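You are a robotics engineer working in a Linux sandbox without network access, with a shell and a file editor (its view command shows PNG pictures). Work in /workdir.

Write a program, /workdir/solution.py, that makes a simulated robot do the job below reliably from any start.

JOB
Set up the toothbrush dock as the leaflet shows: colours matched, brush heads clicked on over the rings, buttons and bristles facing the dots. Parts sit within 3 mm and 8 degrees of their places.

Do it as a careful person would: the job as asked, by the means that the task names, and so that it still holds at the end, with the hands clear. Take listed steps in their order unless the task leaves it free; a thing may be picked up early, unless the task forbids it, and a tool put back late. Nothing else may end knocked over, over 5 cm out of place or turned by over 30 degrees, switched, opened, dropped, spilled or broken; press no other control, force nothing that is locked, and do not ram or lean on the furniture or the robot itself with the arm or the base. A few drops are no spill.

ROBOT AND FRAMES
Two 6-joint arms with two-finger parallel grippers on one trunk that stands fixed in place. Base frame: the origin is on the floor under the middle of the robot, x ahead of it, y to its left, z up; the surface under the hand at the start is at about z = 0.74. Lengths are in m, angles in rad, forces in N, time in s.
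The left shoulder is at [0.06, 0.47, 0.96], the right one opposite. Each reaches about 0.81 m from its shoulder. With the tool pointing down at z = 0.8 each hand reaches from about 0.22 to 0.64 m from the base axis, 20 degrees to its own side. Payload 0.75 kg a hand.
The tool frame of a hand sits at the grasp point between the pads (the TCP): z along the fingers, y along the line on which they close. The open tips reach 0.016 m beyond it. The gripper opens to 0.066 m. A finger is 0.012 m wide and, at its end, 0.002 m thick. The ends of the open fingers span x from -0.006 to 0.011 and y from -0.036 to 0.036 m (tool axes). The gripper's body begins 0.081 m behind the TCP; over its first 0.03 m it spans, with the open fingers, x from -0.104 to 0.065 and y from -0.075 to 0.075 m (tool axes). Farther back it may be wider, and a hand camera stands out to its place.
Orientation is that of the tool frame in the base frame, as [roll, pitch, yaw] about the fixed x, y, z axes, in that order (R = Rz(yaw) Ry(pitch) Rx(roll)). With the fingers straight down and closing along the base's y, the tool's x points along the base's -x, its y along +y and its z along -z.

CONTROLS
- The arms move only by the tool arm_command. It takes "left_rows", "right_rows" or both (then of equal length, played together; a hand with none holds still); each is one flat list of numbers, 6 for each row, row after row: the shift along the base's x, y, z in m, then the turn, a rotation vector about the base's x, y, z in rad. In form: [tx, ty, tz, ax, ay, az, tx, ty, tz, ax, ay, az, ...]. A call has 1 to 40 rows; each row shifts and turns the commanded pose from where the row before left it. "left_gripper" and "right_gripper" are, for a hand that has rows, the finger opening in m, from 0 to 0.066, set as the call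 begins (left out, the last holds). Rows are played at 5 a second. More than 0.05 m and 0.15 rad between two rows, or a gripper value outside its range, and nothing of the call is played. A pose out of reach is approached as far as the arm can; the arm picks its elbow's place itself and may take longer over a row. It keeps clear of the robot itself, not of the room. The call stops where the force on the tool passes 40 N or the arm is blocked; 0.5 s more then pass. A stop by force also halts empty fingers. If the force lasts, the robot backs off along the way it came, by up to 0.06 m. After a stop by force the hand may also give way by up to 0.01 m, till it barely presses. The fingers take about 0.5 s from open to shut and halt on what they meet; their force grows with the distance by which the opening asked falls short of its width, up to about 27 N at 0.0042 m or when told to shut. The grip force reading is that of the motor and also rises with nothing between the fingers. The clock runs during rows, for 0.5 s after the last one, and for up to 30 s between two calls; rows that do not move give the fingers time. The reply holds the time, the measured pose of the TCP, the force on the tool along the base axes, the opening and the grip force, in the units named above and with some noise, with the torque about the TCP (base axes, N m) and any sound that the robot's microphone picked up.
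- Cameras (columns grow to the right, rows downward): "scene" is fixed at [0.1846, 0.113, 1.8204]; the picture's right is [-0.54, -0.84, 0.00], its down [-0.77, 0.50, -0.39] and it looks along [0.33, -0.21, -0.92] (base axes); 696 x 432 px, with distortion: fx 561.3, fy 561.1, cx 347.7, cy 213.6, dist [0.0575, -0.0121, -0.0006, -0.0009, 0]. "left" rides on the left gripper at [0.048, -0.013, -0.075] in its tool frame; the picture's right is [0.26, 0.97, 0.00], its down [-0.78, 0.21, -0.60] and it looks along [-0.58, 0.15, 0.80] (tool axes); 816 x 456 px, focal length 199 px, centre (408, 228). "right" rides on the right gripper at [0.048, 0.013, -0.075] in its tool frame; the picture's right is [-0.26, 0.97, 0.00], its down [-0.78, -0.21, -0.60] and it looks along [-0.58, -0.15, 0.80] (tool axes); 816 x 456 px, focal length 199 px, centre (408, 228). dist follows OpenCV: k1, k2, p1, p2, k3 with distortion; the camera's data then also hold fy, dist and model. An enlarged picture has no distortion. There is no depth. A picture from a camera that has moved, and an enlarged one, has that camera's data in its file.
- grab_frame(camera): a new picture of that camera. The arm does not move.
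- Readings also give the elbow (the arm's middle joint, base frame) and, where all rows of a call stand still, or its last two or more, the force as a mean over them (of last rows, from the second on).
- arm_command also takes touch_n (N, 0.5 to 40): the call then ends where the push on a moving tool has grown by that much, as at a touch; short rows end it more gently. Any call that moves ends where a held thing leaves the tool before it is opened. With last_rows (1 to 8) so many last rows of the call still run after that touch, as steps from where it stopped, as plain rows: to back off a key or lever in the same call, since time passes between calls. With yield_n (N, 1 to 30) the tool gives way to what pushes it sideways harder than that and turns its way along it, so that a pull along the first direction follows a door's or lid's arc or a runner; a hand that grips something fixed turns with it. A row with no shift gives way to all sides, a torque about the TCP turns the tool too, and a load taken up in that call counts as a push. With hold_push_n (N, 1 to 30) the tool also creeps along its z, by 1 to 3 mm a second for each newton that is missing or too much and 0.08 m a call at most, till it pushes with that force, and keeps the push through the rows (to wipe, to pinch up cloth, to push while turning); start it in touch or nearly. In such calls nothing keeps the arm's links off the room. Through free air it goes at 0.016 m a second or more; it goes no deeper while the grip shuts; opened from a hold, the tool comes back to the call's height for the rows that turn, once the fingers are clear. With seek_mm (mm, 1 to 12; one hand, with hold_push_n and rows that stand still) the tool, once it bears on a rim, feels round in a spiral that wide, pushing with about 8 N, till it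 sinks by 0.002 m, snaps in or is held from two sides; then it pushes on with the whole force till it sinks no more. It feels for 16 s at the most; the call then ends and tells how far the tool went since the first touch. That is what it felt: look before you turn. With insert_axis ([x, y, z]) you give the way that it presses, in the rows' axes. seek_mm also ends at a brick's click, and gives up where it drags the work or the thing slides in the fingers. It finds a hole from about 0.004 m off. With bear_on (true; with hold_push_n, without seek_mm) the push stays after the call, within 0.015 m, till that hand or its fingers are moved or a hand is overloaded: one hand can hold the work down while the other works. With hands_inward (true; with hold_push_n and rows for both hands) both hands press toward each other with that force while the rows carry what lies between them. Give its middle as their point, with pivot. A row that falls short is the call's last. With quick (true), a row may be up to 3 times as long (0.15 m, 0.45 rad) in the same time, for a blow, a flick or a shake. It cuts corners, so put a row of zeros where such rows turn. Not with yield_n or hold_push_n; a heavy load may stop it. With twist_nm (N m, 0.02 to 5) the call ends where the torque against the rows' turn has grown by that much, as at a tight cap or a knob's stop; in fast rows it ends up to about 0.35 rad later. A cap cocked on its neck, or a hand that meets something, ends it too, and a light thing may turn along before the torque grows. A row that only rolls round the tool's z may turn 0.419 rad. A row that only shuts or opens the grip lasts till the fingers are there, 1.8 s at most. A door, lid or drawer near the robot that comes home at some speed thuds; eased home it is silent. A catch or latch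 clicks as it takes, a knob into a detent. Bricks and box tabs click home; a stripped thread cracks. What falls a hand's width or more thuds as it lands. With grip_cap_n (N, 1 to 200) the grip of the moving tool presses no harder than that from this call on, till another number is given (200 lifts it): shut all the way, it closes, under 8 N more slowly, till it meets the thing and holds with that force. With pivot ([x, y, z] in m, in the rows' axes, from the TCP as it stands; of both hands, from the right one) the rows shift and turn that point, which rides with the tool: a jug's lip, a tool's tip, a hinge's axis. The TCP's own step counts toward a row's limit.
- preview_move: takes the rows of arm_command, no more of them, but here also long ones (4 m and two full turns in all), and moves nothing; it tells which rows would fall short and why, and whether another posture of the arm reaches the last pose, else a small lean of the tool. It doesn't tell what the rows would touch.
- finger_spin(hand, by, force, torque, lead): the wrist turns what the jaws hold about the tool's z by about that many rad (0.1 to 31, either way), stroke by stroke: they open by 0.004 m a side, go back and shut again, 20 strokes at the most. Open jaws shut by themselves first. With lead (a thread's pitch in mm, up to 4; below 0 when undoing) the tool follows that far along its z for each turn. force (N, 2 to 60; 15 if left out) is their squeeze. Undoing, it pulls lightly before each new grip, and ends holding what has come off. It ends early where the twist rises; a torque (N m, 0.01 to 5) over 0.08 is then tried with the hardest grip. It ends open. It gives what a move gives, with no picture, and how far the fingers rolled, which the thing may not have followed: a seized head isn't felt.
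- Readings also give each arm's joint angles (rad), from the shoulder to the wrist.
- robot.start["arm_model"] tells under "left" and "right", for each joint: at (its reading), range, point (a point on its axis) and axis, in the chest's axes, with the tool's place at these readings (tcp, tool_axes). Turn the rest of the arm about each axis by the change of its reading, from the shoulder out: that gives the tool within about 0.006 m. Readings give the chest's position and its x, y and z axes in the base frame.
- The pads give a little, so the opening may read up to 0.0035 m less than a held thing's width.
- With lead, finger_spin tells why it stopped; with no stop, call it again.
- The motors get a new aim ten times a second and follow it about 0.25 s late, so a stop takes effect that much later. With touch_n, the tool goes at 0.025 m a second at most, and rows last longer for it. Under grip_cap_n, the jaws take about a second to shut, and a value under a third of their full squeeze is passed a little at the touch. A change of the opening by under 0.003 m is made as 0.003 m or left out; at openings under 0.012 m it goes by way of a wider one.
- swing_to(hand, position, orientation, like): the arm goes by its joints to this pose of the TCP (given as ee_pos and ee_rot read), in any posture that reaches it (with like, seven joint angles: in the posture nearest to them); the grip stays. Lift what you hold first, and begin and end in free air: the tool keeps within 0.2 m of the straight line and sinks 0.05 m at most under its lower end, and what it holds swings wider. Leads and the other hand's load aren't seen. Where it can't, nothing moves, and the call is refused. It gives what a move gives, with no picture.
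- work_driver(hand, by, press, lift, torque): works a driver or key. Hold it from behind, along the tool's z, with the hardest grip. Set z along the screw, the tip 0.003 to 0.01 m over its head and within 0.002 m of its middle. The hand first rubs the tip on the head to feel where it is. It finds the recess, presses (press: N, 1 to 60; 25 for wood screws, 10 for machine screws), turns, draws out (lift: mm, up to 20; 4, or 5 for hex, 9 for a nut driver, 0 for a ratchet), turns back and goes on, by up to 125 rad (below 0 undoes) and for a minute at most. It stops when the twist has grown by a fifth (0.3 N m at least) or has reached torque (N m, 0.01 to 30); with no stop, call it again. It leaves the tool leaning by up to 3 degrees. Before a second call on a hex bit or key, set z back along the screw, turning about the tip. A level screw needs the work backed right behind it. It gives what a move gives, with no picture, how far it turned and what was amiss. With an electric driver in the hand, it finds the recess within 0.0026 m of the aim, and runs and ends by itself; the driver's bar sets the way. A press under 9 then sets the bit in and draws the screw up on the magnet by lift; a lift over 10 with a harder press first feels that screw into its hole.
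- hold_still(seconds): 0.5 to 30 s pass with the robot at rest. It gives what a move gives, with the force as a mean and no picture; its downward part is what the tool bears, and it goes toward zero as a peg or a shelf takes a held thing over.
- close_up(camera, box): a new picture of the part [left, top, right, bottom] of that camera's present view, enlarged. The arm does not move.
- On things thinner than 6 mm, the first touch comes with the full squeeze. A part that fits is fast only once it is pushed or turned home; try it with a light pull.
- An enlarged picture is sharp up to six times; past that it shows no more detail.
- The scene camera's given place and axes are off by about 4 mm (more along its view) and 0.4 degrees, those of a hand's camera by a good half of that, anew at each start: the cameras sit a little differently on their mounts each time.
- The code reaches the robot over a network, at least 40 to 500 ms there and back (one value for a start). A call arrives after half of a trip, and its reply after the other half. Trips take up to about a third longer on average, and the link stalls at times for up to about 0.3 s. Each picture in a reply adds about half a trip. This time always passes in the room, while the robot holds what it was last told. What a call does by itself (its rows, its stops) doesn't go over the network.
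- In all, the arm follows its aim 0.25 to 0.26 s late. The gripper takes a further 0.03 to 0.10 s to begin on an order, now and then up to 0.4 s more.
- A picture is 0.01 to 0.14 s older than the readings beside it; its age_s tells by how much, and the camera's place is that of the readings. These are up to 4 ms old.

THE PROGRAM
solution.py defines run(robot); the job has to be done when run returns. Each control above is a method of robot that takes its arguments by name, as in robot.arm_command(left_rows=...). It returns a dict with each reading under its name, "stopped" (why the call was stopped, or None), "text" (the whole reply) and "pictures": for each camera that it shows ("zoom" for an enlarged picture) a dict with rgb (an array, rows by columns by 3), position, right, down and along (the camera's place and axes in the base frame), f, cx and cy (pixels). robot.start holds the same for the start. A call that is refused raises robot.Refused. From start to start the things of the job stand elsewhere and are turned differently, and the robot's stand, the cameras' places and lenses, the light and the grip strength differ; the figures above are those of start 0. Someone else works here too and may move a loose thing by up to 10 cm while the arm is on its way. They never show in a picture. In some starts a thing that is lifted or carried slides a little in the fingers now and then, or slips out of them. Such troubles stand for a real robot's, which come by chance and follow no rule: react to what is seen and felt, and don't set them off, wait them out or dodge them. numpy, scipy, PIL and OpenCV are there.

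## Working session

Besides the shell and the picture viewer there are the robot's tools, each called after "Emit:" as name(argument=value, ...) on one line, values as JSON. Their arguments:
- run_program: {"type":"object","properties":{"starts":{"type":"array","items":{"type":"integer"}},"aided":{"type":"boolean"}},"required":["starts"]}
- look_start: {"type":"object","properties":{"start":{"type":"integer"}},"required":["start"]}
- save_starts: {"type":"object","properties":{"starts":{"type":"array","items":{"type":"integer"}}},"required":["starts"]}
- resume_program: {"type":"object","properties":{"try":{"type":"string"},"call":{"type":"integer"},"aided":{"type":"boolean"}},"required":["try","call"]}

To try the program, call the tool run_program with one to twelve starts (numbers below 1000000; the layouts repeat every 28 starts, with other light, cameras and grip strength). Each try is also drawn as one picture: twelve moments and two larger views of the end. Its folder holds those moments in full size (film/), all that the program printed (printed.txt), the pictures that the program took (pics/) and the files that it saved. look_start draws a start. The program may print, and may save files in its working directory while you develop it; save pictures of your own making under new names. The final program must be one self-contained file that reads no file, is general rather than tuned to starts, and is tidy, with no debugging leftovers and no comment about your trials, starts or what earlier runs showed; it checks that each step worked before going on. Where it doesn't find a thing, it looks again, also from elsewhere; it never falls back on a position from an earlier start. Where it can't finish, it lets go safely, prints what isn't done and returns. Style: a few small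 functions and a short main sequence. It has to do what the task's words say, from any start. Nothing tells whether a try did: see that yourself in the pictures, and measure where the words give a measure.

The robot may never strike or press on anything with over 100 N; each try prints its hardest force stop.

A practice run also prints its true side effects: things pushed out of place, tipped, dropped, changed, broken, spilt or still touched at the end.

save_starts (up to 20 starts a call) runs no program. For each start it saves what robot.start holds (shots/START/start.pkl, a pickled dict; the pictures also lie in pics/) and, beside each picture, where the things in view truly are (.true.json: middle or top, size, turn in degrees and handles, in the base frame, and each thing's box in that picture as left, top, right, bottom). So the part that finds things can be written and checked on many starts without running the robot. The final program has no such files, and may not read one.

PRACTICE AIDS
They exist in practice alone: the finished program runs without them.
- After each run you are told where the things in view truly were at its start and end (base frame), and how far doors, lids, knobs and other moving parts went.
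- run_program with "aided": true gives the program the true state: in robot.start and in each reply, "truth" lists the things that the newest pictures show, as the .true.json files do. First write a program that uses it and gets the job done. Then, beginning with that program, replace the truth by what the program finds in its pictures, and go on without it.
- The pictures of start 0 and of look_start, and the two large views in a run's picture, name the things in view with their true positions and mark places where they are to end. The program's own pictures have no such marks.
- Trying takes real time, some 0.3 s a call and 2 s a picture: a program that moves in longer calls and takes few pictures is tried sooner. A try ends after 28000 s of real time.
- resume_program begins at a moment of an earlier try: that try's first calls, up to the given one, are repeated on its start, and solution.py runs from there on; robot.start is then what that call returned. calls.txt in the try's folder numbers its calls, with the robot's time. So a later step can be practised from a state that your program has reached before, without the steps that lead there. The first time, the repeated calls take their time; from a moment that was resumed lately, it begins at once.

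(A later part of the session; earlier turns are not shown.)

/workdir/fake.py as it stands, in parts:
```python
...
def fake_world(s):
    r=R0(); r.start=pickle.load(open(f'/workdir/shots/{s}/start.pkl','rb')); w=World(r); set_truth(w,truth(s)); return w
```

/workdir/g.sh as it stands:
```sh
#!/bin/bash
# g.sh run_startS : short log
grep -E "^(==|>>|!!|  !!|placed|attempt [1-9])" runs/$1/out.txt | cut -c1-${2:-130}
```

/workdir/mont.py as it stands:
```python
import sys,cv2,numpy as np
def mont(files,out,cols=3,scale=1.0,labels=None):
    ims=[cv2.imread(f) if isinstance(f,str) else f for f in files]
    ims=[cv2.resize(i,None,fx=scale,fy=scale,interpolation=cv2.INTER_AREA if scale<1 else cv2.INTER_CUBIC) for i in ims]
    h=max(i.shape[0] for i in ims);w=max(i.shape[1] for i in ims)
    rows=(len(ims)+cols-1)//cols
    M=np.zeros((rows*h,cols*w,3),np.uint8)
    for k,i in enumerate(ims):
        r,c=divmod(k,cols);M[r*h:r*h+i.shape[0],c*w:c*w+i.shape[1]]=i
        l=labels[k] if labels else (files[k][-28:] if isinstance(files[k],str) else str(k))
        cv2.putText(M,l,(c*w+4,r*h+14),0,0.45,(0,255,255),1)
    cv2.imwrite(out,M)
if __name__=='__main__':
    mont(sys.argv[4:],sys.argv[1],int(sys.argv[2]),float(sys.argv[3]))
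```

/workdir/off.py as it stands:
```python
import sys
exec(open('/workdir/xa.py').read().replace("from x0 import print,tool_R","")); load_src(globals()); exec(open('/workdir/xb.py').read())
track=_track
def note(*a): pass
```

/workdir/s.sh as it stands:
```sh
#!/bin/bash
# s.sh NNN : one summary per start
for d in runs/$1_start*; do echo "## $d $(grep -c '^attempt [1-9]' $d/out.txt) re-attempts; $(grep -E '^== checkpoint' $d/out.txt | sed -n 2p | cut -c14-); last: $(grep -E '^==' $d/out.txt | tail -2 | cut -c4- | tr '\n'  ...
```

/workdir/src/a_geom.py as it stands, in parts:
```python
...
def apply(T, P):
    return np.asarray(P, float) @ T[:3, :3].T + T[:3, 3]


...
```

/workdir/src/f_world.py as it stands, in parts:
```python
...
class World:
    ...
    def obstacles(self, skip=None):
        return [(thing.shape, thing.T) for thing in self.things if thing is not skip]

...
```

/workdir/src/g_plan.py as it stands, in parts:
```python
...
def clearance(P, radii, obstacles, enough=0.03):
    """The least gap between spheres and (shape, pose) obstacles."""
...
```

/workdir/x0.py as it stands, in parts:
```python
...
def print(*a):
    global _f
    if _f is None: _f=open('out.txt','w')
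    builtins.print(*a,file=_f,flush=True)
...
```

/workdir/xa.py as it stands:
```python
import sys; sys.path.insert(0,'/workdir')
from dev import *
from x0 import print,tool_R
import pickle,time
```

Emit:
run_program(starts=[18,1], aided=true)

```text
start 18: the program ran to its end; ended at 1344 s after 836 calls; force stops 0; side effects: none; picture: runs/028_start18/film.png
truly, at the start (base frame, m): toothbrush dock middle [0.542, 0.032, 0.761], turned -2.0 degrees; teal toothbrush handle middle [0.492, 0.323, 0.82], turned -93.0 degrees; teal marker ring middle [0.428, -0.478, 0.749], turned 37.0 degrees; pink toothbrush handle middle [0.556, 0.209, 0.82], turned -93.0 degrees; pink marker ring middle [0.374, -0.355, 0.744], turned -109.0 degrees; blue toothbrush handle middle [0.486, 0.213, 0.82], turned -93.0 degrees; blue marker ring middle [0.428, -0.241, 0.744], turned 43.0 degrees; yellow toothbrush handle middle [0.562, 0.319, 0.82], turned -93.0 degrees; yellow marker ring middle [0.589, -0.446, 0.749], turned -18.0 degrees; rinse beaker middle [0.691, -0.326, 0.781], turned 27.0 degrees; sand timer middle [0.456, 0.131, 0.78], turned -179.0 degrees; brush head middle [0.538, -0.321, 0.785], turned -90.0 degrees; brush head middle [0.538, -0.365, 0.785], turned -90.0 degrees; brush head middle [0.539, -0.409, 0.785], turned -90.0 degrees; brush head middle [0.539, -0.453, 0.785], turned -90.0 degrees; handle tray middle [0.484, 0.268, 0.748], turned -93.0 degrees
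truly, at the end (base frame, m): toothbrush dock middle [0.524, 0.005, 0.761], turned -9.0 degrees; teal toothbrush handle middle [0.44, 0.024, 0.837], turned -10.0 degrees; teal marker ring middle [0.44, 0.024, 0.891], turned -128.0 degrees; pink toothbrush handle middle [0.483, 0.017, 0.837], turned -9.0 degrees; pink marker ring middle [0.484, 0.018, 0.891], turned 160.0 degrees; blue toothbrush handle middle [0.527, 0.011, 0.837], turned -9.0 degrees; blue marker ring middle [0.527, 0.011, 0.891], turned -179.0 degrees; yellow toothbrush handle middle [0.571, 0.004, 0.837], turned -9.0 degrees; yellow marker ring middle [0.571, 0.004, 0.891], turned -58.0 degrees; rinse beaker middle [0.632, -0.012, 0.803], turned 108.0 degrees; sand timer middle [0.401, 0.03, 0.802], turned -38.0 degrees; brush head middle [0.57, 0.002, 0.935], turned -11.0 degrees; brush head middle [0.527, 0.008, 0.935], turned -12.0 degrees; brush head middle [0.483, 0.015, 0.935], turned -14.0 degrees; brush head middle [0.44, 0.022, 0.935], turned -11.0 degrees; brush head tray middle [0.537, -0.387, 0.749], turned -90.0 degrees

start 1: the program ran to its end; ended at 1166 s after 744 calls; force stops 0; side effects: none; picture: runs/028_start1/film.png
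truly, at the start (base frame, m): toothbrush dock middle [0.475, -0.089, 0.761], turned -1.0 degrees; teal toothbrush handle middle [0.503, 0.267, 0.82], turned -94.0 degrees; teal marker ring middle [0.353, -0.318, 0.744], turned -164.0 degrees; pink toothbrush handle middle [0.566, 0.153, 0.82], turned -94.0 degrees; pink marker ring middle [0.561, -0.358, 0.749], turned -68.0 degrees; blue toothbrush handle middle [0.496, 0.158, 0.82], turned -94.0 degrees; blue marker ring middle [0.525, -0.227, 0.744], turned -141.0 degrees; yellow toothbrush handle middle [0.573, 0.263, 0.82], turned -94.0 degrees; yellow marker ring middle [0.349, -0.425, 0.744], turned -149.0 degrees; rinse beaker middle [0.638, -0.224, 0.781], turned 120.0 degrees; sand timer middle [0.43, 0.295, 0.785], turned 29.0 degrees; brush head middle [0.518, -0.299, 0.785], turned -90.0 degrees; brush head middle [0.518, -0.343, 0.785], turned -90.0 degrees; brush head middle [0.518, -0.387, 0.785], turned -90.0 degrees; brush head middle [0.518, -0.431, 0.785], turned -90.0 degrees; brush head tray middle [0.515, -0.365, 0.749], turned -90.0 degrees
truly, at the end (base frame, m): toothbrush dock middle [0.475, -0.089, 0.761], turned -1.0 degrees; teal toothbrush handle middle [0.389, -0.081, 0.837], turned -2.0 degrees; teal marker ring middle [0.389, -0.081, 0.891], turned -32.0 degrees; pink toothbrush handle middle [0.433, -0.082, 0.837], turned -3.0 degrees; pink marker ring middle [0.433, -0.082, 0.891], turned -156.0 degrees; blue toothbrush handle middle [0.477, -0.083, 0.837], turned -1.0 degrees; blue marker ring middle [0.477, -0.083, 0.891], turned -70.0 degrees; yellow toothbrush handle middle [0.521, -0.084, 0.837], turned -1.0 degrees; yellow marker ring middle [0.521, -0.084, 0.891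], turned 134.0 degrees; rinse beaker middle [0.585, -0.092, 0.803], turned 161.0 degrees; sand timer middle [0.349, -0.08, 0.802], turned -108.0 degrees; brush head middle [0.521, -0.086, 0.935], turned -4.0 degrees; brush head middle [0.477, -0.085, 0.935], turned -2.0 degrees; brush head middle [0.433, -0.084, 0.935], turned -3.0 degrees; brush head middle [0.389, -0.083, 0.935], turned -6.0 degrees; brush head tray middle [0.516, -0.366, 0.749], turned -90.0 degrees
```

```bash
cd /workdir; ./s.sh 028; for s in 18 1; do echo "#### $s"; ./g.sh 028_start$s 100 | grep -v "heard: snap'\] None" | grep -v "^== check"; done; grep pull runs/028_start18/out.txt
```

```text
## runs/028_start1 1 re-attempts;  95 survey 166; last: checkpoint 743 timer 1444 DONE 
## runs/028_start18 8 re-attempts;  96 survey 179; last: checkpoint 835 timer 1678 DONE 
      1 !! RETRY the fingers did not get round the teal ring
      4 !! LOST the teal ring is not where it was
      2 !! LOST the dock is not where it was
#### 18
>> drag 1000.0277777777778 7.057330755189755 left [46.  6. 22.] [-20.  -34.6   0. ] lean 40
>> yellow handle left 8.7 yellow handle [ -1.2   0.  112.8] lean 40
attempt 1 yellow handle [ 0.6 -0.1  0.1  2.4  7.8 -3.1]
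placed yellow handle yellow handle 0.90 [-0.7 -0.1  0.2  0.8 -0.1 -6.6]
>> blue handle left 3.2 blue handle [  0.    0.  112.9] lean 30
attempt 1 blue handle [ 1.3  0.1  0.1  1.7  0.7 -5.5]
placed blue handle blue handle 0.83 [-0.  -0.1  0.2  0.5 -3.   3.9]
>> pink handle left 0.3 pink handle [ 0.   0.  82.9] lean 30
placed pink handle pink handle 0.78 [  1.1   0.1   0.1   2.4 -11.7   7. ]
>> teal handle left 0.8 teal handle [ 1.8  0.  96.7] lean 15
placed teal handle teal handle 0.78 [ 0.5  0.6 -0.   2.1 -4.  13.4]
>> yellow ring right 4.0 yellow ring [-0. -5. 18.] lean 40
placed yellow ring yellow ring 0.65 [-0.5 -0.   0.9  4.8 -3.8 -0. ]
>> blue ring right 2.4 blue ring [ 0.   3.  18.4] lean 30
placed blue ring blue ring 0.61 [-0.4 -0.2  0.7  4.8 -5.2  0.1]
>> pink ring right 2.3 pink ring [ 2.1 -2.1 18.4] lean 30
placed pink ring pink ring 0.64 [-0.4 -0.4  1.   1.   2.8 -0.1]
>> teal ring right 6.3 teal ring [ 1.5 -2.6 18.4] lean 30
!! RETRY the fingers did not get round the teal ring
>> teal ring right 1002.2 teal ring [-3.   0.  18.4] lean 30
!! LOST the teal ring is not where it was
>> teal ring right 1002.2 teal ring [ 2.9  0.8 18.4] lean 30
!! LOST the teal ring is not where it was
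>> teal ring right 1002.2 teal ring [ 3.  -0.  18.4] lean 30
!! LOST the teal ring is not where it was
>> teal ring right 1002.2 teal ring [ 3.  -0.  18.4] lean 30
!! LOST the teal ring is not where it was
>> teal ring right 6.8 teal ring [ 1.5  2.6 18.4] lean 30
placed teal ring teal ring 0.52 [-0.   0.1  0.4 -1.9  0.5  0.2]
>> yellow brush head right 4.9 yellow brush head [-1.6 -2.7 21.1] lean 40
placed head yellow brush head 0.73 [  0.6   0.5   0.4  10.5 -14.  -13.3]
>> blue brush head right 4.1 blue brush head [-1.6 -2.7 21.1] lean 40
placed head blue brush head 0.67 [  1.3   1.3   0.2   9.   -1.4 -17. ]
>> pink brush head right 3.0 pink brush head [-0.7 -1.3 21.5] lean 30
placed head pink brush head 0.65 [  1.4   1.4  -0.7  -1.1   5.1 -24.7]
>> teal brush head right 3.1 teal brush head [-0.7 -1.3 21.5] lean 30
placed head teal brush head 0.71 [  0.4   0.    0.9 -17.9  13.5   1.8]
>> beaker right 11.8 beaker [-3.5  0.9 73.9] lean 62
!! LOST the dock is not where it was
!! LOST the dock is not where it was
attempt 1 beaker [  1.8   2.9   3.8  30.  -23.   -4.3]
attempt 2 beaker [ 1.4  1.6 10.6 22.8 -9.9  0.9]
attempt 3 beaker [ 0.2  1.6  5.  11.2  4.6 -9.7]
attempt 4 beaker [ 0.5  1.5  4.9  5.9 -1.4  1.5]
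attempt 5 beaker [  1.6   1.6  -0.7  13.8 -12.3 -14.4]
placed beaker beaker 0.90 [  0.4   0.3  -0.3 -16.2  -1.    0.2]
>> timer left 0.9 timer [ 1.2  2.1 82.4] lean 40
attempt 1 timer [ 1.  -0.1  0.9  7.2  2.6 -0. ]
placed timer timer 1.00 [  1.1   0.2  -0.4  11.  -21.9  -0. ]
== DONE
#### 1
>> yellow handle left 9.9 spot [ 1.8  0.  96.7] lean 15
placed yellow handle spot 0.83 [ 0.8 -2.4 -0.   2.6 -1.5  0.2]
>> yellow handle right 0.2 yellow handle [ 0.   0.  82.9] lean 30
placed yellow handle yellow handle 0.87 [-0.   0.3  0.3  6.8 -0.1 -9. ]
>> blue handle left 9.7 spot [ 0.   0.  82.9] lean 30
placed blue handle spot 0.89 [ 0.1 -2.2  1.1  2.3 -0.5  0. ]
>> blue handle right 0.3 blue handle [ 0.   0.  82.9] lean 30
placed blue handle blue handle 0.88 [  1.2  -0.9  -0.   -5.5  -8.8 -28.6]
>> pink handle left 9.7 spot [ 0.   0.  82.9] lean 30
placed pink handle spot 0.89 [-1.9 -1.7  1.3  2.6  5.1 -7.5]
>> pink handle right 0.3 pink handle [ 0.   0.  82.9] lean 30
placed pink handle pink handle 0.82 [ 0.1  0.2  0.   0.7 -2.7 -3. ]
>> teal handle left 7.5 teal handle [-1.2  0.  96.8] lean 40
placed teal handle teal handle 0.76 [  0.4   0.3   0.    3.   -3.4 -16.8]
>> yellow ring right 2.3 yellow ring [ 1.5 -2.6 18.4] lean 30
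attempt 1 yellow ring [ -1.4  -0.7   1.3  25.3 -16.2 -10.3]
placed yellow ring yellow ring 0.70 [-0.4 -0.5  0.4  0.5  4.  -0.1]
>> blue ring right 2.3 blue ring [-2.6  1.5 18.4] lean 30
placed blue ring blue ring 1.00 [ 0.5  0.2 -0.2  3.1 -2.9  0.6]
>> pink ring right 3.0 pink ring [-0.2  0.1 18. ] lean 15
placed pink ring pink ring 0.76 [ 0.2 -0.2  0.3 -0.3  2.7  0.2]
>> teal ring right 2.2 teal ring [ 0.   3.  18.4] lean 30
placed teal ring teal ring 0.95 [ 0.3 -0.2 -0.3  2.9 -0.8  0.9]
>> yellow brush head right 3.0 yellow brush head [-0.7 -1.3 21.5] lean 30
placed head yellow brush head 0.67 [  0.5   1.6  -1.  -17.4  21.6 -15.9]
>> blue brush head right 2.5 blue brush head [ 0.7  0.7 21.6] lean 15
placed head blue brush head 0.72 [ 0.3  0.3 -0.9 -4.1 -6.2 -9.1]
>> pink brush head right 2.5 pink brush head [ 0.7  0.7 21.6] lean 15
placed head pink brush head 0.71 [ 0.5  0.  -4.3 -3.3  1.2 -3.5]
>> teal brush head right 2.2 teal brush head [ 0.5  0.9 21.6] lean 15
placed head teal brush head 0.67 [  0.7   0.6  -0.8 -23.    9.5 -26.1]
>> beaker right 2.6 beaker [-0.8 -0.8 74.8] lean 40
placed beaker beaker 0.94 [  0.4   0.5  -0.8 -13.8  -2.2   0. ]
>> timer left 0.7 timer [ 0.6 -2.4 82.4] lean 40
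placed timer timer 1.00 [  1.5  -0.6  -0.1  -7.2 -24.7   0.5]
== DONE
  pull [-0.7  0.4  0.5  8.8  3.7  7.7] [-3.6, 7.8, -3.7] 0.0317
  pull [-6.1 -9.9  1.9  7.7  1.1  9.5] [-5.3, 7.6, -3.5] 0.0317
  pull [ -9.3 -17.    1.   -1.2  -1.    4.3] [-4.9, 8.7, -3.1] 0.0315
  pull [-14.6 -26.7   1.5  -1.4  -2.3   1.4] [-4.7, 8.2, -1.8] 0.0315
  pull [-18.6 -33.2   1.5  -3.   -3.4   1.3] [-4.6, 9.1, -1.2] 0.0311
```

```bash
cd /workdir && awk '/>> teal ring/{f=1} f{print; n++} n>42{exit}' runs/028_start18/out.txt | cut -c1-150; for s in 18 1; do grep -A1 "^turn" runs/028_start$s/out.txt | grep -v "^--" | cut -c1-150; done
```

```text
>> teal ring right 6.3 teal ring [ 1.5 -2.6 18.4] lean 30
  t151 c418 teal ring 0.76 [-1.5  0.6  1.2  6.8  4.8  0.2] z6.0 TRUE [11.  -4.9 -2.6] dyaw 37.5 tilt 0
  t152 c420 teal ring 0.87 [ 0.2 -0.8 -0.2 -1.4  0.   0.2] z6.0 TRUE [10.8 -4.1 -2.3] dyaw 37.5 tilt 0
  t153 c422 teal ring 0.82 [-0.6 -0.  -0.2  3.4  2.9  0.4] z6.0 TRUE [11.4 -4.  -2.1] dyaw 37.4 tilt 0
  t154 c424 teal ring 0.85 [ 0.5 -0.1 -0.3  5.2  2.   0.1] z6.0 TRUE [10.9 -3.9 -1.8] dyaw 37.4 tilt 0
pick miss [ 0.3  0.5 -4.9]
pick miss [-1.   1.2 -4.3]
pick miss [-1.   1.2 -4.2]
pick miss [-0.9  1.2 -4.3]
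pick miss [-0.9  1.1 -4.3]
!! RETRY the fingers did not get round the teal ring
>> teal ring right 1002.2 teal ring [-3.   0.  18.4] lean 30
!! LOST the teal ring is not where it was
  t155 c433 teal ring OK 65/104/104 col 0.60 z6.0 at [ 419.1 -473.2  744. ] yaw 0 tilt 0 lead 26 TRUE [ 8.9 -3.8  1.2] dyaw 37.0 tilt 0
>> teal ring right 1002.2 teal ring [ 2.9  0.8 18.4] lean 30
!! LOST the teal ring is not where it was
  t156 c437 teal ring OK 68/104/104 col 0.60 z6.0 at [ 419.5 -473.2  742.1] yaw 0 tilt 0 lead 32 TRUE [ 8.5 -3.8  3.1] dyaw 36.9 tilt 0
>> teal ring right 1002.2 teal ring [ 3.  -0.  18.4] lean 30
!! LOST the teal ring is not where it was
  t157 c441 teal ring OK 66/104/104 col 0.59 z6.0 at [ 419.2 -473.1  744.2] yaw -0 tilt 0 lead 28 TRUE [ 8.8 -3.9  1.1] dyaw 37.0 tilt 0
>> teal ring right 1002.2 teal ring [ 3.  -0.  18.4] lean 30
!! LOST the teal ring is not where it was
  t158 c445 teal ring maybe 62/104/104 col 0.59 z6.0 at [ 419.1 -473.2  744.4] yaw -0 tilt 0 lead 20 TRUE [ 8.9 -3.8  0.9] dyaw 37.4 tilt 0
  t159 c447 teal ring OK 107/113/113 col 0.89 z6.0 at [ 417.9 -474.   746.6] yaw -1 tilt 0 lead 101 TRUE [10.2 -3.  -1.4] dyaw 37.7 tilt 0
>> teal ring right 6.8 teal ring [ 1.5  2.6 18.4] lean 30
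  t160 c449 teal ring 0.96 [-1.3 -1.1  0.7 -0.  -0.  -0.2] z6.0 TRUE [11.5 -1.9 -2.1] dyaw 37.7 tilt 0
  t161 c451 teal ring 0.97 [-0.2  0.1 -0.1  1.9  0.6 -0.1] z6.0 TRUE [11.7 -2.  -2. ] dyaw 37.8 tilt 0
  t162 c453 teal ring 0.97 [ 0.2 -0.1  0.2  2.8  3.2 -0.2] z6.0 TRUE [11.5 -1.9 -2.2] dyaw 37.8 tilt 0
  t163 c455 teal ring 0.79 [-0.4  0.  -0.2 -5.   4.4 -0.1] z6.0 TRUE [11.8 -1.9 -2. ] dyaw 37.8 tilt 0
pick miss [ 0.9  0.1 -0.2]
width 16.299999999999997 17.5
  t164 c458 teal ring 0.89 [-0.2 -0.2 -0.6 -4.7 19.9 -0. ] z5.8 TRUE [12.4 -2.  -2.5] dyaw 37.8 tilt 1
  > 2.1 teal ring
  t165 c460 teal ring 0.83 [-0.1 -0.1  0.1 -3.9  8.6  0. ] z5.8 TRUE [11.5 -2.3  0.5] dyaw 37.8 tilt 0
  t166 c461 teal handle 0.79 [ -0.2  -1.5  -0.2 -12.    6.2 -22.7] z2.4 TRUE [11.4 -2.4  1.7] dyaw -0.1 tilt 0
  h 30.0 [ 0.8  1.1 32.9 -4.8  4.2  1.8] [-3.6, -6.4, -1.6]
  t167 c464 teal ring 0.74 [ 0.1  0.  -0.1  1.9 -3.8  0. ] z5.8 TRUE [11.7 -1.9  1.3] dyaw 37.8 tilt 1
  t168 c465 teal handle 0.83 [ 0.1 -0.1 -0.1 -1.1  0.1 -4.8] z2.3 TRUE [11.3 -2.4  1.8] dyaw 0.1 tilt 0
  h 26.0 [-0.2  1.  25.2  1.2  1.8  7.7] [4.7, 6.8, -0.1]
  h 22.8 [-0.8 -0.1 22.4 -0.6  2.7  7.6] [5.5, 6.6, -0.2]
  h 19.6 [ 0.1  1.1 21.1  7.8 -1.   9.4] [-0.1, 0.2, 1.6]
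  h 16.4 [-0.   0.  15.5  8.6  0.6  8.1] [1.0, 0.8, 1.8]
  h 13.2 [-0.2 -0.8 12.7  4.5  3.5  8.6] [-2.0, -1.9, 2.6]
turn [34 31 38 43 54 68 65 63 67 61 50 43 44 43 43 39 37]
  t179 c497 head no 0/0/0 col 0.62 z4.2 at [560.3   4.8 932.5] yaw -14 tilt 1 lead 0 TRUE [ 9.5 -6.1  0.5] dyaw 1.3 tilt 0
turn [37 36 34 37 45 58 62 65 66 66 58 46 48 41 42 41 36]
  t194 c539 head no 0/0/0 col 0.72 z4.2 at [516.7  13.8 933.5] yaw -10 tilt 1 lead 0 TRUE [ 9.7 -5.5  0.5] dyaw -1.7 tilt 1
turn [48 44 50 50 50 68 65 59 73 64 51 50 53 48 47 45 50]
  t209 c580 head no 0/0/0 col 0.69 z3.9 at [472.   18.9 931.8] yaw -9 tilt 0 lead 0 TRUE [10.1 -6.2  1.2] dyaw -1.8 tilt 1
turn [48 52 56 51 51 67 61 64 68 61 52 51 49 47 43 46 43]
  t224 c622 head no 0/0/0 col 0.65 z3.9 at [429.2  27.1 932.8] yaw -12 tilt 0 lead 0 TRUE [10.7 -5.1  2.2] dyaw -0.6 tilt 1
turn [50 51 56 58 61 59 63 63 52 47 47 41 34 39 40 34 34]
  t177 c514 head no 0/0/0 col 0.54 z4.1 at [520.7 -82.8 931.4] yaw -7 tilt 1 lead 0 TRUE [ 0.6 -5.5  0.6] dyaw -1.4 tilt 1
turn [51 40 45 44 46 55 68 78 80 78 64 57 61 58 56 45 54]
  t192 c556 head no 0/0/0 col 0.56 z3.5 at [472.7 -81.5 931.8] yaw -2 tilt 0 lead 0 TRUE [ 1.4 -4.6  0.2] dyaw -0.3 tilt 0
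turn [46 43 43 49 51 56 61 79 80 78 69 58 58 59 47 48 50]
  t207 c597 head no 0/0/0 col 0.47 z3.5 at [432.1 -81.1 933.1] yaw -4 tilt 0 lead 0 TRUE [ 1.  -5.1 -0.1] dyaw 0.6 tilt 0
turn [38 51 61 61 60 72 73 73 75 74 52 50 48 47 47 44 41]
  t222 c638 head no 0/0/0 col 0.49 z3.4 at [387.  -81.3 931. ] yaw -6 tilt 1 lead 0 TRUE [ 1.3 -4.   0. ] dyaw -1.1 tilt 0
```

```bash
cd /workdir && awk '/>> beaker/{f=1} f{print; n++} n>75{exit}' runs/028_start18/out.txt | cut -c1-140; cat > t_lay.py <<'E'
exec(open('/workdir/off.py').read())
from builtins import print
G=[]
for s in range(28):
    w=fake_world(s)
    g=[clearance(apply(p.T,[(0,0,.003)]),np.array([.00875]),w.obstacles(skip=p),.05)*1e3 for p in w.parts if p.kind=='ring' and p.T is not None]
    G+=g
print(np.sort(G)[:40],len(G))
E
python3 t_lay.py
```

```text
>> beaker right 11.8 beaker [-3.5  0.9 73.9] lean 62
  t233 c650 beaker 0.66 [-2.6 -3.6  1.9  7.1  2.2 -0.2] z2.6 TRUE [ 9.9 -0.8  0.2] dyaw 22.5 tilt 0
  t234 c652 beaker 0.86 [ 2.3 -0.2  0.6 -4.2  4.6  0. ] z2.0 TRUE [ 7.4 -0.8 -0.4] dyaw 22.5 tilt 0
  t235 c654 beaker 0.89 [ 0.8  0.4  0.2 -1.3 -5.2  0. ] z1.9 TRUE [ 6.8 -1.3 -0.6] dyaw 22.5 tilt 0
  t236 c656 beaker 0.65 [ -3.    0.2   0.4  -1.2 -19.4   0.1] z1.7 TRUE [10.6 -1.5 -1.1] dyaw 22.5 tilt 0
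pick miss [-4.4  2.  -0.7]
pick miss [-1.3 -1.   2. ]
pick miss [-1.2  0.6  0.1]
pick miss [0.1 0.9 0.2]
width 48.800000000000004 50.0
  t237 c662 beaker 0.75 [-0.3 -0.2 -0.7 -0.6  8.9 -0.2] z1.6 TRUE [11.5 -1.9 -1.2] dyaw 21.8 tilt 0
  > 7.4 beaker
  t238 c664 beaker 0.86 [ -0.3  -1.   -0.4  11.2 -10.8  -0.2] z1.6 TRUE [11.  -3.  -0.7] dyaw 25.3 tilt 1
  t239 c665 dock 0.00 [0. 0. 0. 0. 0. 0.] z1.9 TRUE [11.  -4.1  0.5] dyaw -0.4 tilt 0
!! LOST the dock is not where it was
  t240 c670 dock no 109/153/938 col 0.16 z2.1 at [512.9   8.2 738.9] yaw -9 tilt 0 lead 65 TRUE [11.1 -3.1  1.6] dyaw -0.3 tilt 0
  t241 c672 dock maybe 295/320/933 col 0.44 z2.7 at [512.    9.1 740.7] yaw -9 tilt 0 lead 270 TRUE [12.  -4.1 -0.2] dyaw -0.1 tilt 0
  t242 c675 dock maybe 415/563/887 col 0.25 z2.3 at [512.5   4.5 741.6] yaw -9 tilt 0 lead 267 TRUE [11.4  0.4 -1.1] dyaw -0.3 tilt 0
  > 7.4 beaker
  t243 c677 beaker 0.89 [ 0.2  0.1  0.   2.  -3.7 -0.1] z1.6 TRUE [10.3 -2.4 -0.3] dyaw 25.9 tilt 1
  t244 c678 dock 0.56 [-0.3  1.4  2.6  3.7  1.7  0.7] z2.0 TRUE [11.8 -0.9 -2.1] dyaw -0.3 tilt 0
  h 14.0 [-0.2  0.1 13.8 -0.3 -2.3  6.8] [0.8, 0.4, 0.7]
  t245 c681 beaker 0.82 [-0.2 -0.1 -0.1 -1.2  2.8 -0. ] z1.6 TRUE [10.7 -3.3 -1.1] dyaw 25.4 tilt 1
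  t246 c682 dock 0.74 [ 0.6  0.7  0.3  4.9  3.2 -0.8] z2.2 TRUE [11.1 -1.5 -2.4] dyaw -0.3 tilt 0
  h 12.7 [ 0.2 -0.4 13.5 -3.6 -0.1  0.7] [-3.4, -1.0, 1.8]
  h 9.5 [-0.5 -0.4  9.5 -4.9  4.2  3.9] [-6.3, -4.0, 1.7]
  h 6.3 [-0.1 -0.3  6.5 -4.1  2.8  2. ] [-6.9, -3.8, 2.5]
  h 3.1 [ 0.4  0.1  3.7 -4.   2.7  2. ] [-6.5, -3.2, 1.6]
  h -0.1 [ 0.4 -0.9 -1.3 -5.7 -0.3 -4.3] [2.5, 1.0, 0.2]
  h -3.3 [ 1.1 -0.4 -1.9 -1.1 -3.9 -2. ] [-4.7, -2.9, 2.9]
  t247 c689 beaker 0.71 [  0.8   1.8   0.1  25.5 -11.3  -0. ] z1.6 TRUE [11.  -3.4 -1.2] dyaw 25.9 tilt 1
  t248 c690 dock 0.40 [-0.4 -0.2 -0.5 -1.8 -1.6  1.4] z2.3 TRUE [11.6 -1.4 -1.8] dyaw -0.3 tilt 0
!! LOST the dock is not where it was
  t249 c696 dock no 110/165/937 col 0.16 z2.1 at [513.1   8.1 739. ] yaw -9 tilt 0 lead 55 TRUE [10.9 -3.   1.5] dyaw -0.4 tilt 0
  t250 c698 dock maybe 286/311/934 col 0.44 z2.7 at [512.2   9.  740.8] yaw -9 tilt 0 lead 261 TRUE [11.8 -4.  -0.3] dyaw -0.2 tilt 0
  t251 c701 dock maybe 407/559/887 col 0.24 z2.3 at [512.5   4.6 741.4] yaw -9 tilt 0 lead 255 TRUE [11.4  0.3 -0.9] dyaw -0.3 tilt 0
  > 7.1 beaker
  t252 c703 beaker 0.74 [ 0.3 -0.   0.1  0.7 -4.9 -0.1] z1.6 TRUE [10.7 -3.7 -0.8] dyaw 26.2 tilt 1
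  t253 c704 dock 0.62 [-0.5  1.9  2.9  4.4  2.3  0.5] z2.1 TRUE [12.  -1.4 -2.4] dyaw -0.3 tilt 0
  h 14.0 [-0.9  1.7 13.3  2.3 -3.1  5.5] [-5.9, -3.1, 1.6]
  t254 c707 beaker 0.72 [-0.1 -0.1 -0.1 -2.6  2.5 -0. ] z1.6 TRUE [10.9 -3.3 -0.5] dyaw 26.4 tilt 1
  t255 c708 dock 0.61 [ 0.7  0.5 -0.4  1.4  4.3 -1.7] z2.2 TRUE [11.2 -1.9 -2.1] dyaw -0.2 tilt 0
  h 12.7 [-1.3  0.7 12.2  0.2 -0.2  2.7] [-7.0, -2.7, 1.8]
  h 9.5 [-0.8  0.4  9.   0.4 -0.3  3.7] [-7.0, -3.5, 1.5]
  h 9.5 [-0.2 -0.2  9.2  0.4 -0.3  3.7] [-6.2, -3.0, 1.5]
  h 6.3 [-0.2 -0.3  6.7  0.7 -0.4  3.7] [-7.3, -3.8, 2.0]
  h 3.1 [-0.2 -0.2  5.2  2.  -1.   7.7] [-6.2, -3.5, 1.9]
  h -0.1 [ 1.   0.5  4.1  5.  -4.5  4.2] [-5.6, -3.0, 3.5]
  t256 c715 beaker 0.70 [-0.1 -0.  -0.   1.6  0.6 -0.1] z1.6 TRUE [ 9.9 -3.2 -0.8] dyaw 26.5 tilt 1
  t257 c716 dock 0.55 [ 0.2  0.1  0.1  2.3 -1.6 -1.9] z2.3 TRUE [11.  -1.9 -2.2] dyaw -0.1 tilt 0
attempt 0 beaker [ 0.3  0.9  4.7  6.  -1.2  6.6]
  h 13.0 [ 3.4  0.4 18.3  6.5 -5.4 -6.4] [-6.6, -3.6, 1.2]
  t258 c720 beaker 0.76 [ 0.3  0.5  0.   6.2 -3.8 -0. ] z1.6 TRUE [10.2 -3.5 -1.2] dyaw 26.2 tilt 0
  t259 c721 dock 0.82 [-0.2 -0.1 -0.2  0.4 -0.1  2.3] z2.1 TRUE [11.2 -1.8 -2. ] dyaw -0.2 tilt 0
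  h 9.5 [ 0.1 -0.1  5.   7.9 -6.  -5.2] [3.0, 1.1, 0.9]
  h 3.1 [ 0.5  0.4  4.  11.8 -8.2 -8.2] [4.2, 0.8, 2.9]
  h -0.1 [  0.7   0.4   3.9  11.9 -11.   -7.5] [2.9, 2.1, 2.7]
  t260 c725 beaker 0.77 [ 0.7  1.3  0.2 18.4 -9.2 -0. ] z1.6 TRUE [10.  -3.3 -0.5] dyaw 26.2 tilt 1
  t261 c726 dock 0.49 [-0.6 -0.6  1.3  1.1  3.7 -4.4] z2.4 TRUE [11.7 -1.2 -3.3] dyaw 0.0 tilt 0
attempt 1 beaker [  1.8   2.9   3.8  30.  -23.   -4.3]
  h 13.0 [-1.1  0.2 12.9  1.  -0.7  4.8] [-2.1, -0.9, 1.2]
  t262 c730 beaker 0.73 [ 0.2  0.7 -0.  10.7 -2.9  0. ] z1.6 TRUE [10.2 -3.5 -1.2] dyaw 26.8 tilt 1
  t263 c731 dock 0.55 [ 0.3  0.2 -0.8 -4.3 -4.   5.3] z2.4 TRUE [11.6 -1.4 -2.4] dyaw -0.3 tilt 0
  h 9.5 [ 0.9  0.5 10.6 18.7 -6.6 -5.1] [-6.6, -3.6, 0.9]
  h 9.5 [-0.5 -0.6  6.7 16.3  0.2 -6.7] [8.8, 5.2, -3.2]
  h 6.3 [ 0.8  0.2  9.9 18.5 -7.7 -3.8] [-7.8, -3.7, 0.5]
  t264 c735 beaker 0.77 [ 0.1  0.  -0.   0.5 -1.8  0.1] z1.6 TRUE [10.7 -2.5 -0.4] dyaw 26.8 tilt 1
  t265 c736 dock 0.56 [-0.9 -0.5  0.4 -3.  -0.4 -2.5] z2.4 TRUE [12.5 -1.  -2.8] dyaw -0.1 tilt 0
attempt 2 beaker [ 1.4  1.6 10.6 22.8 -9.9  0.9]
  h 15.6 [ 2.3  0.6 21.8  3.2 -9.3 -6.8] [1.5, -0.1, 1.2]
  t266 c740 beaker 0.76 [-0.1 -0.   0.  -1.5  1.4  0.1] z1.6 TRUE [10.4 -3.7 -1.1] dyaw 26.3 tilt 0
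  t267 c741 dock 0.81 [ 0.8  0.5 -0.5 -0.5  1.1  1.3] z2.3 TRUE [11.7 -1.5 -2.4] dyaw -0.2 tilt 0
  h 12.7 [-3.8 -2.1  6.6 -5.   6.7 -4.4] [0.7, -0.5, 1.1]
  h 9.5 [ 0.  -0.3  9.3 -5.9  2.8 -7.2] [-7.1, -4.9, 1.2]
  h 9.5 [ 0.7  0.3 10.4 -5.7  1.5 -6.9] [-7.7, -3.5, 2.2]
  h 6.3 [-1.7  0.7  5.4 -0.7  8.3 -4.3] [1.5, -0.8, 2.6]
[-0.7  0.3  0.3  0.4  1.3  2.   2.   2.3  2.4  4.3  4.3  5.3  6.3  6.3  9.3  9.7 11.3 14.3 14.3 14.3 14.7 15.1 15.3 15.3 15.3 15.5 16.3 16.3 17.  17.3 19.4 20.3 20.9
 21.  21.  21.1 21.3 21.3 21.3 21.3] 112
```

```bash
cd /workdir && python3 mont.py v/a.png 2 1 runs/028_start18/t239.jpg runs/028_start18/t248.jpg runs/028_start18/t154.jpg runs/028_start18/t163.jpg runs/028_start18/t209.jpg runs/028_start1/t222.jpg
```

```text
(no output)
```

View /workdir/v/a.png

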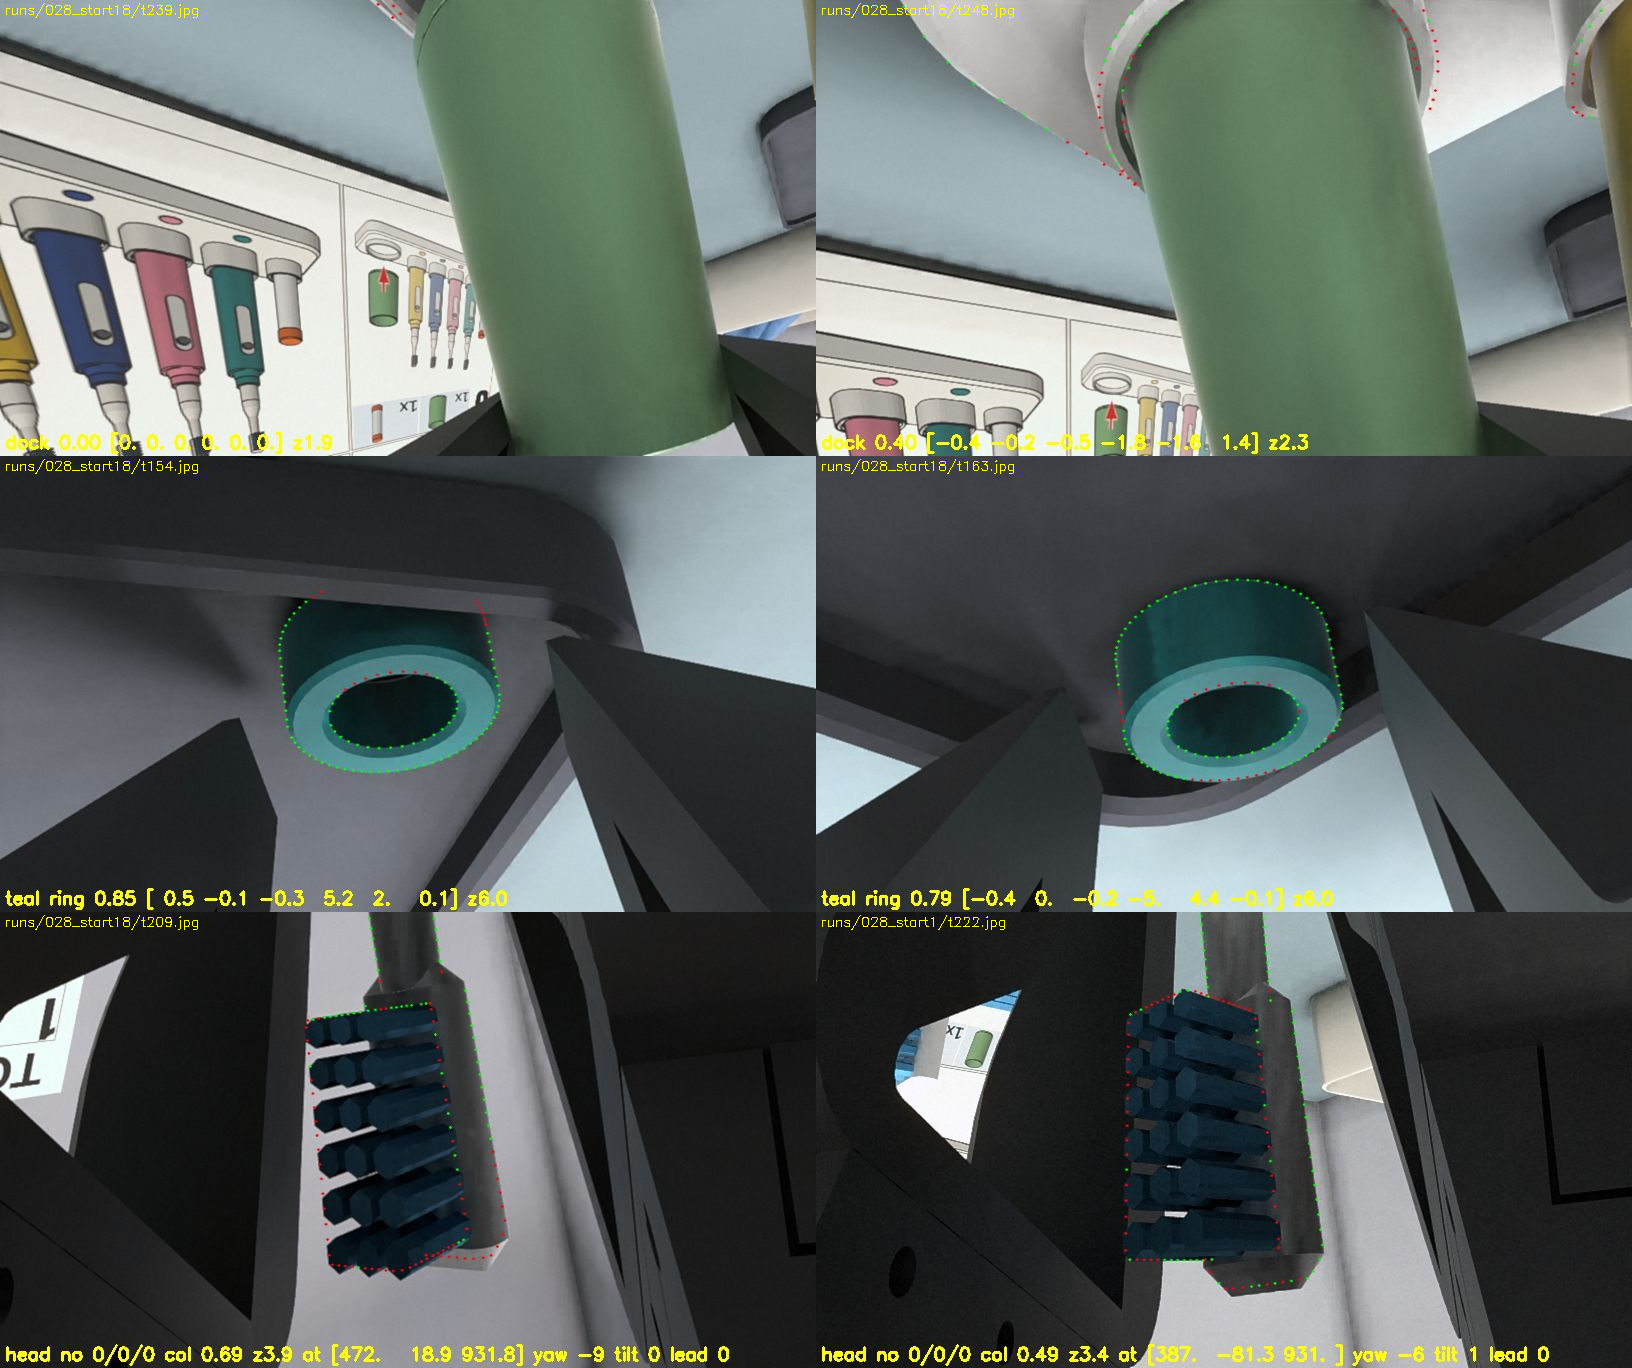

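```bash
cd /workdir && awk '/>> pink brush/{f=1} /== check/{f=0} f{print}' runs/028_start18/out.txt | cut -c1-125 | tail -33;  awk '/>> teal brush/{f=1} /== check/{f=0} f{print}' runs/028_start1/out.txt | cut -c1-125 | tail -33
```

```text
width 11.700000000000001 14.0
  t207 c577 head 0.80 [-0.  -0.4 -0.6  0.6  2.6 -5.5] z1.5 TRUE [ 8.8 -0.4 -1.3] dyaw -1.5 tilt 0
  > 2.5 pink brush head
  t208 c579 head 0.76 [ 0.2  0.2 -0.1 -1.9  1.7  1.7] z1.5 TRUE [10.1 -6.   1.2] dyaw -1.8 tilt 1
turn [48 44 50 50 50 68 65 59 73 64 51 50 53 48 47 45 50]
  t209 c580 head no 0/0/0 col 0.69 z3.9 at [472.   18.9 931.8] yaw -9 tilt 0 lead 0 TRUE [10.1 -6.2  1.2] dyaw -1.8 tilt 1
  t210 c581 head 0.79 [-0.1 -0.1  0.1  4.6 -4.4 -9.2] z1.5 TRUE [10.4 -5.   1.1] dyaw -1.3 tilt 1
  t211 c582 pink handle 0.75 [-0.1 -0.   0.3 -1.6  1.  -8.5] z2.6 TRUE [11.7 -2.9  1.7] dyaw 0.6 tilt 0
  h 22.0 [-0.3  2.  27.1 -1.   2.9 -0.8] [-5.0, -6.1, -1.3]
  t212 c585 head 0.78 [ 0.1  0.  -0.1 -4.5  3.6 -1.6] z1.5 TRUE [10.  -6.   1.8] dyaw -2.2 tilt 1
  t213 c586 pink handle 0.75 [ 0.  -0.1  0.1  0.  -0.5 -2.7] z2.4 TRUE [11.7 -2.8  1.6] dyaw 0.7 tilt 0
  h 20.7 [ -1.    0.9  18.5 -12.   10.   -0.1] [6.0, 7.2, -0.2]
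  h 17.5 [-0.4 -0.1 16.2 -9.7 12.7  0.9] [-0.6, 1.7, 1.1]
  h 14.3 [ 0.1  0.3 14.7 -8.2 11.4 -0.2] [1.2, 1.1, 1.9]
  h 11.1 [ 0.6  0.4 13.4 -5.8  9.5 -0.4] [1.3, 1.8, 2.2]
  h 7.9 [ 0.7  0.5 11.1 -4.3  8.3  0.4] [1.7, 1.2, 3.7]
  h 4.7 [ 2.9  1.6  8.8  3.9 -3.9 -2. ] [2.8, 2.7, 8.4]
  t214 c593 head 0.79 [-0.1 -0.2  0.1  3.4 -5.8 -7.7] z1.5 TRUE [ 9.8 -5.   2.1] dyaw -1.7 tilt 0
  t215 c594 pink handle 0.77 [ 0.6 -0.1 -0.4 -9.1  6.3 -1.3] z2.1 TRUE [10.7 -2.4  1.9] dyaw 0.8 tilt 1
attempt 0 head [  1.1   0.8   9.8  17.  -16.2  -8. ]
  F 10 [ 0.  -1.9  8.5  0.6 -5.4 -5.7] [-3.9, -3.8, 3.1]
  F 13 [ 0.  -1.7  5.5 -1.1 -4.2 -6.8] [-3.2, -4.4, 5.4]
  F 16 [-0.3 -0.8  5.2 -1.3 -0.1  2.2] [-2.4, -2.9, 7.5]
  F 19 [ 0.1 -0.8  4.4 -3.   1.1  0.2] [-3.3, -4.3, 10.5]
  F 22 [ 0.4 -0.6  4.  -1.4 -0.2  0.1] [-2.8, -3.7, 11.8]
  F 25 [ 0.7 -0.4  3.7 -1.4 -0.2  0.1] [2.1, 2.8, 18.1]
  F 28 [ 0.1 -0.4  3.3 -0.8  3.8  0.3] [-1.0, -1.6, 18.2]
  F 31 [-0.1 -1.2  1.8 -4.6  2.3  0.1] [-2.3, -3.2, 20.5]
  !! c603 right ['heard: snap'] None
  F 34 [-0.4 -1.3 -1.9 -2.7  3.  -0.1] [3.5, 2.6, 21.4]
  t216 c607 pink handle 0.82 [-0.8 -0.3  0.1  6.6 -5.3 -0.5] z2.5 TRUE [10.8 -2.6  1.8] dyaw 0.8 tilt 0
  t217 c608 head 0.65 [  1.4   1.4  -0.7  -1.1   5.1 -24.7] z2.6 TRUE [ 9.3 -5.9  1.5] dyaw -2.7 tilt 1
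placed head pink brush head 0.65 [  1.4   1.4  -0.7  -1.1   5.1 -24.7]
  > 1.9 teal brush head
  t221 c637 head 0.78 [ 0.1  0.1 -0.   0.9 -1.4  3.8] z1.6 TRUE [ 1.2 -4.   0.6] dyaw -3.1 tilt 0
turn [38 51 61 61 60 72 73 73 75 74 52 50 48 47 47 44 41]
  t222 c638 head no 0/0/0 col 0.49 z3.4 at [387.  -81.3 931. ] yaw -6 tilt 1 lead 0 TRUE [ 1.3 -4.   0. ] dyaw -1.1 tilt 0
  t223 c639 head 0.79 [-0.  -0.1  0.  -2.5  2.6 10.1] z1.6 TRUE [ 0.4 -3.9  0.2] dyaw -1.7 tilt 0
  t224 c640 teal handle 0.67 [ 0.2  0.6 -0.6 -2.   4.7 -0.4] z3.4 TRUE [ 1.5 -1.5  0.6] dyaw 1.6 tilt 0
  h 22.0 [ 0.3  0.3 22.4 -0.3  5.2  1.2] [-0.3, 1.0, 1.6]
  t225 c643 head 0.73 [-0.  -0.  -0.  -0.5  0.2  3. ] z1.6 TRUE [ 0.9 -4.  -0.2] dyaw -1.6 tilt 1
  t226 c644 teal handle 0.74 [ 0.3  0.2 -0.   1.4 -0.   4.2] z3.1 TRUE [ 1.2 -1.5  0.7] dyaw 1.4 tilt 0
  h 20.7 [-0.1 -1.  19.2 -5.9  3.4 -1.7] [4.2, 5.3, -0.2]
  h 17.5 [-0.6 -0.6 19.4 -6.3  2.6 -2. ] [-0.5, -1.6, 1.2]
  h 17.5 [-0.8 -0.7 15.6 -9.9  6.3 -1.6] [-0.9, -0.5, 1.0]
  h 17.5 [-0.6  1.6 17.5 -3.6  6.6 -2.7] [-3.9, -3.6, -0.1]
  h 17.5 [-0.4  1.4 17.6 -2.4  8.1 -6.2] [4.0, 4.8, -1.7]
  h 17.5 [-0.4  1.2 17.8 -2.4  8.2 -6.2] [1.6, 2.6, -1.8]
  h 14.3 [ 1.2  0.1 16.  -3.1  7.5 -4.3] [0.2, 1.0, 1.8]
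  h 11.1 [ 1.   0.4 12.8  0.3  8.8 -5.2] [-0.1, 0.4, 3.2]
  h 7.9 [ 1.1  0.4 10.8  2.2  6.3 -5.1] [1.1, 2.1, 6.5]
  h 4.7 [ 1.3  0.7  9.2  5.6  4.1 -5.8] [0.8, 2.1, 5.9]
  t227 c655 head 0.76 [-0.   0.   0.   1.6 -0.4  3.1] z1.6 TRUE [ 1.  -4.1  0.3] dyaw -2.5 tilt 1
  t228 c656 teal handle 0.65 [-0.3 -0.2  0.6  0.5 11.7 -0.1] z2.8 TRUE [ 1.6 -1.3  0.1] dyaw 1.4 tilt 1
attempt 0 head [ 0.7  0.6  7.5  4.8 -7.6 -2.2]
  F 10 [-0.6  0.6  6.9  3.4 -5.6  0.4] [-1.7, -1.4, 4.4]
  F 13 [-0.3 -0.1  5.7  3.3 -5.5  2.5] [0.4, 2.0, 9.0]
  F 16 [-1.  -0.1  4.9 -1.   4.5  5.6] [-3.2, -1.2, 9.6]
  F 19 [-0.5 -0.3  4.4 -2.7  3.3 -1.9] [-3.2, -1.1, 11.8]
  F 22 [ 0.1  0.2  4.1 -0.3  1.7  0.2] [-2.3, 0.3, 14.0]
  F 25 [-0.3  0.1  3.2  1.9  1.4  1.7] [-1.6, 0.8, 17.0]
  !! c663 right ['heard: snap'] None
  F 28 [-0.9 -1.2  0.4 -6.   5.7  1.3] [-0.4, 1.7, 15.3]
  t229 c667 teal handle 0.79 [  0.    0.1  -0.1  -1.4 -14.7  14.9] z3.5 TRUE [ 1.7 -1.5  0.2] dyaw 1.5 tilt 0
  t230 c668 head 0.67 [  0.7   0.6  -0.8 -23.    9.5 -26.1] z2.9 TRUE [ 0.9 -4.4 -0. ] dyaw -1.0 tilt 2
placed head teal brush head 0.67 [  0.7   0.6  -0.8 -23.    9.5 -26.1]
```

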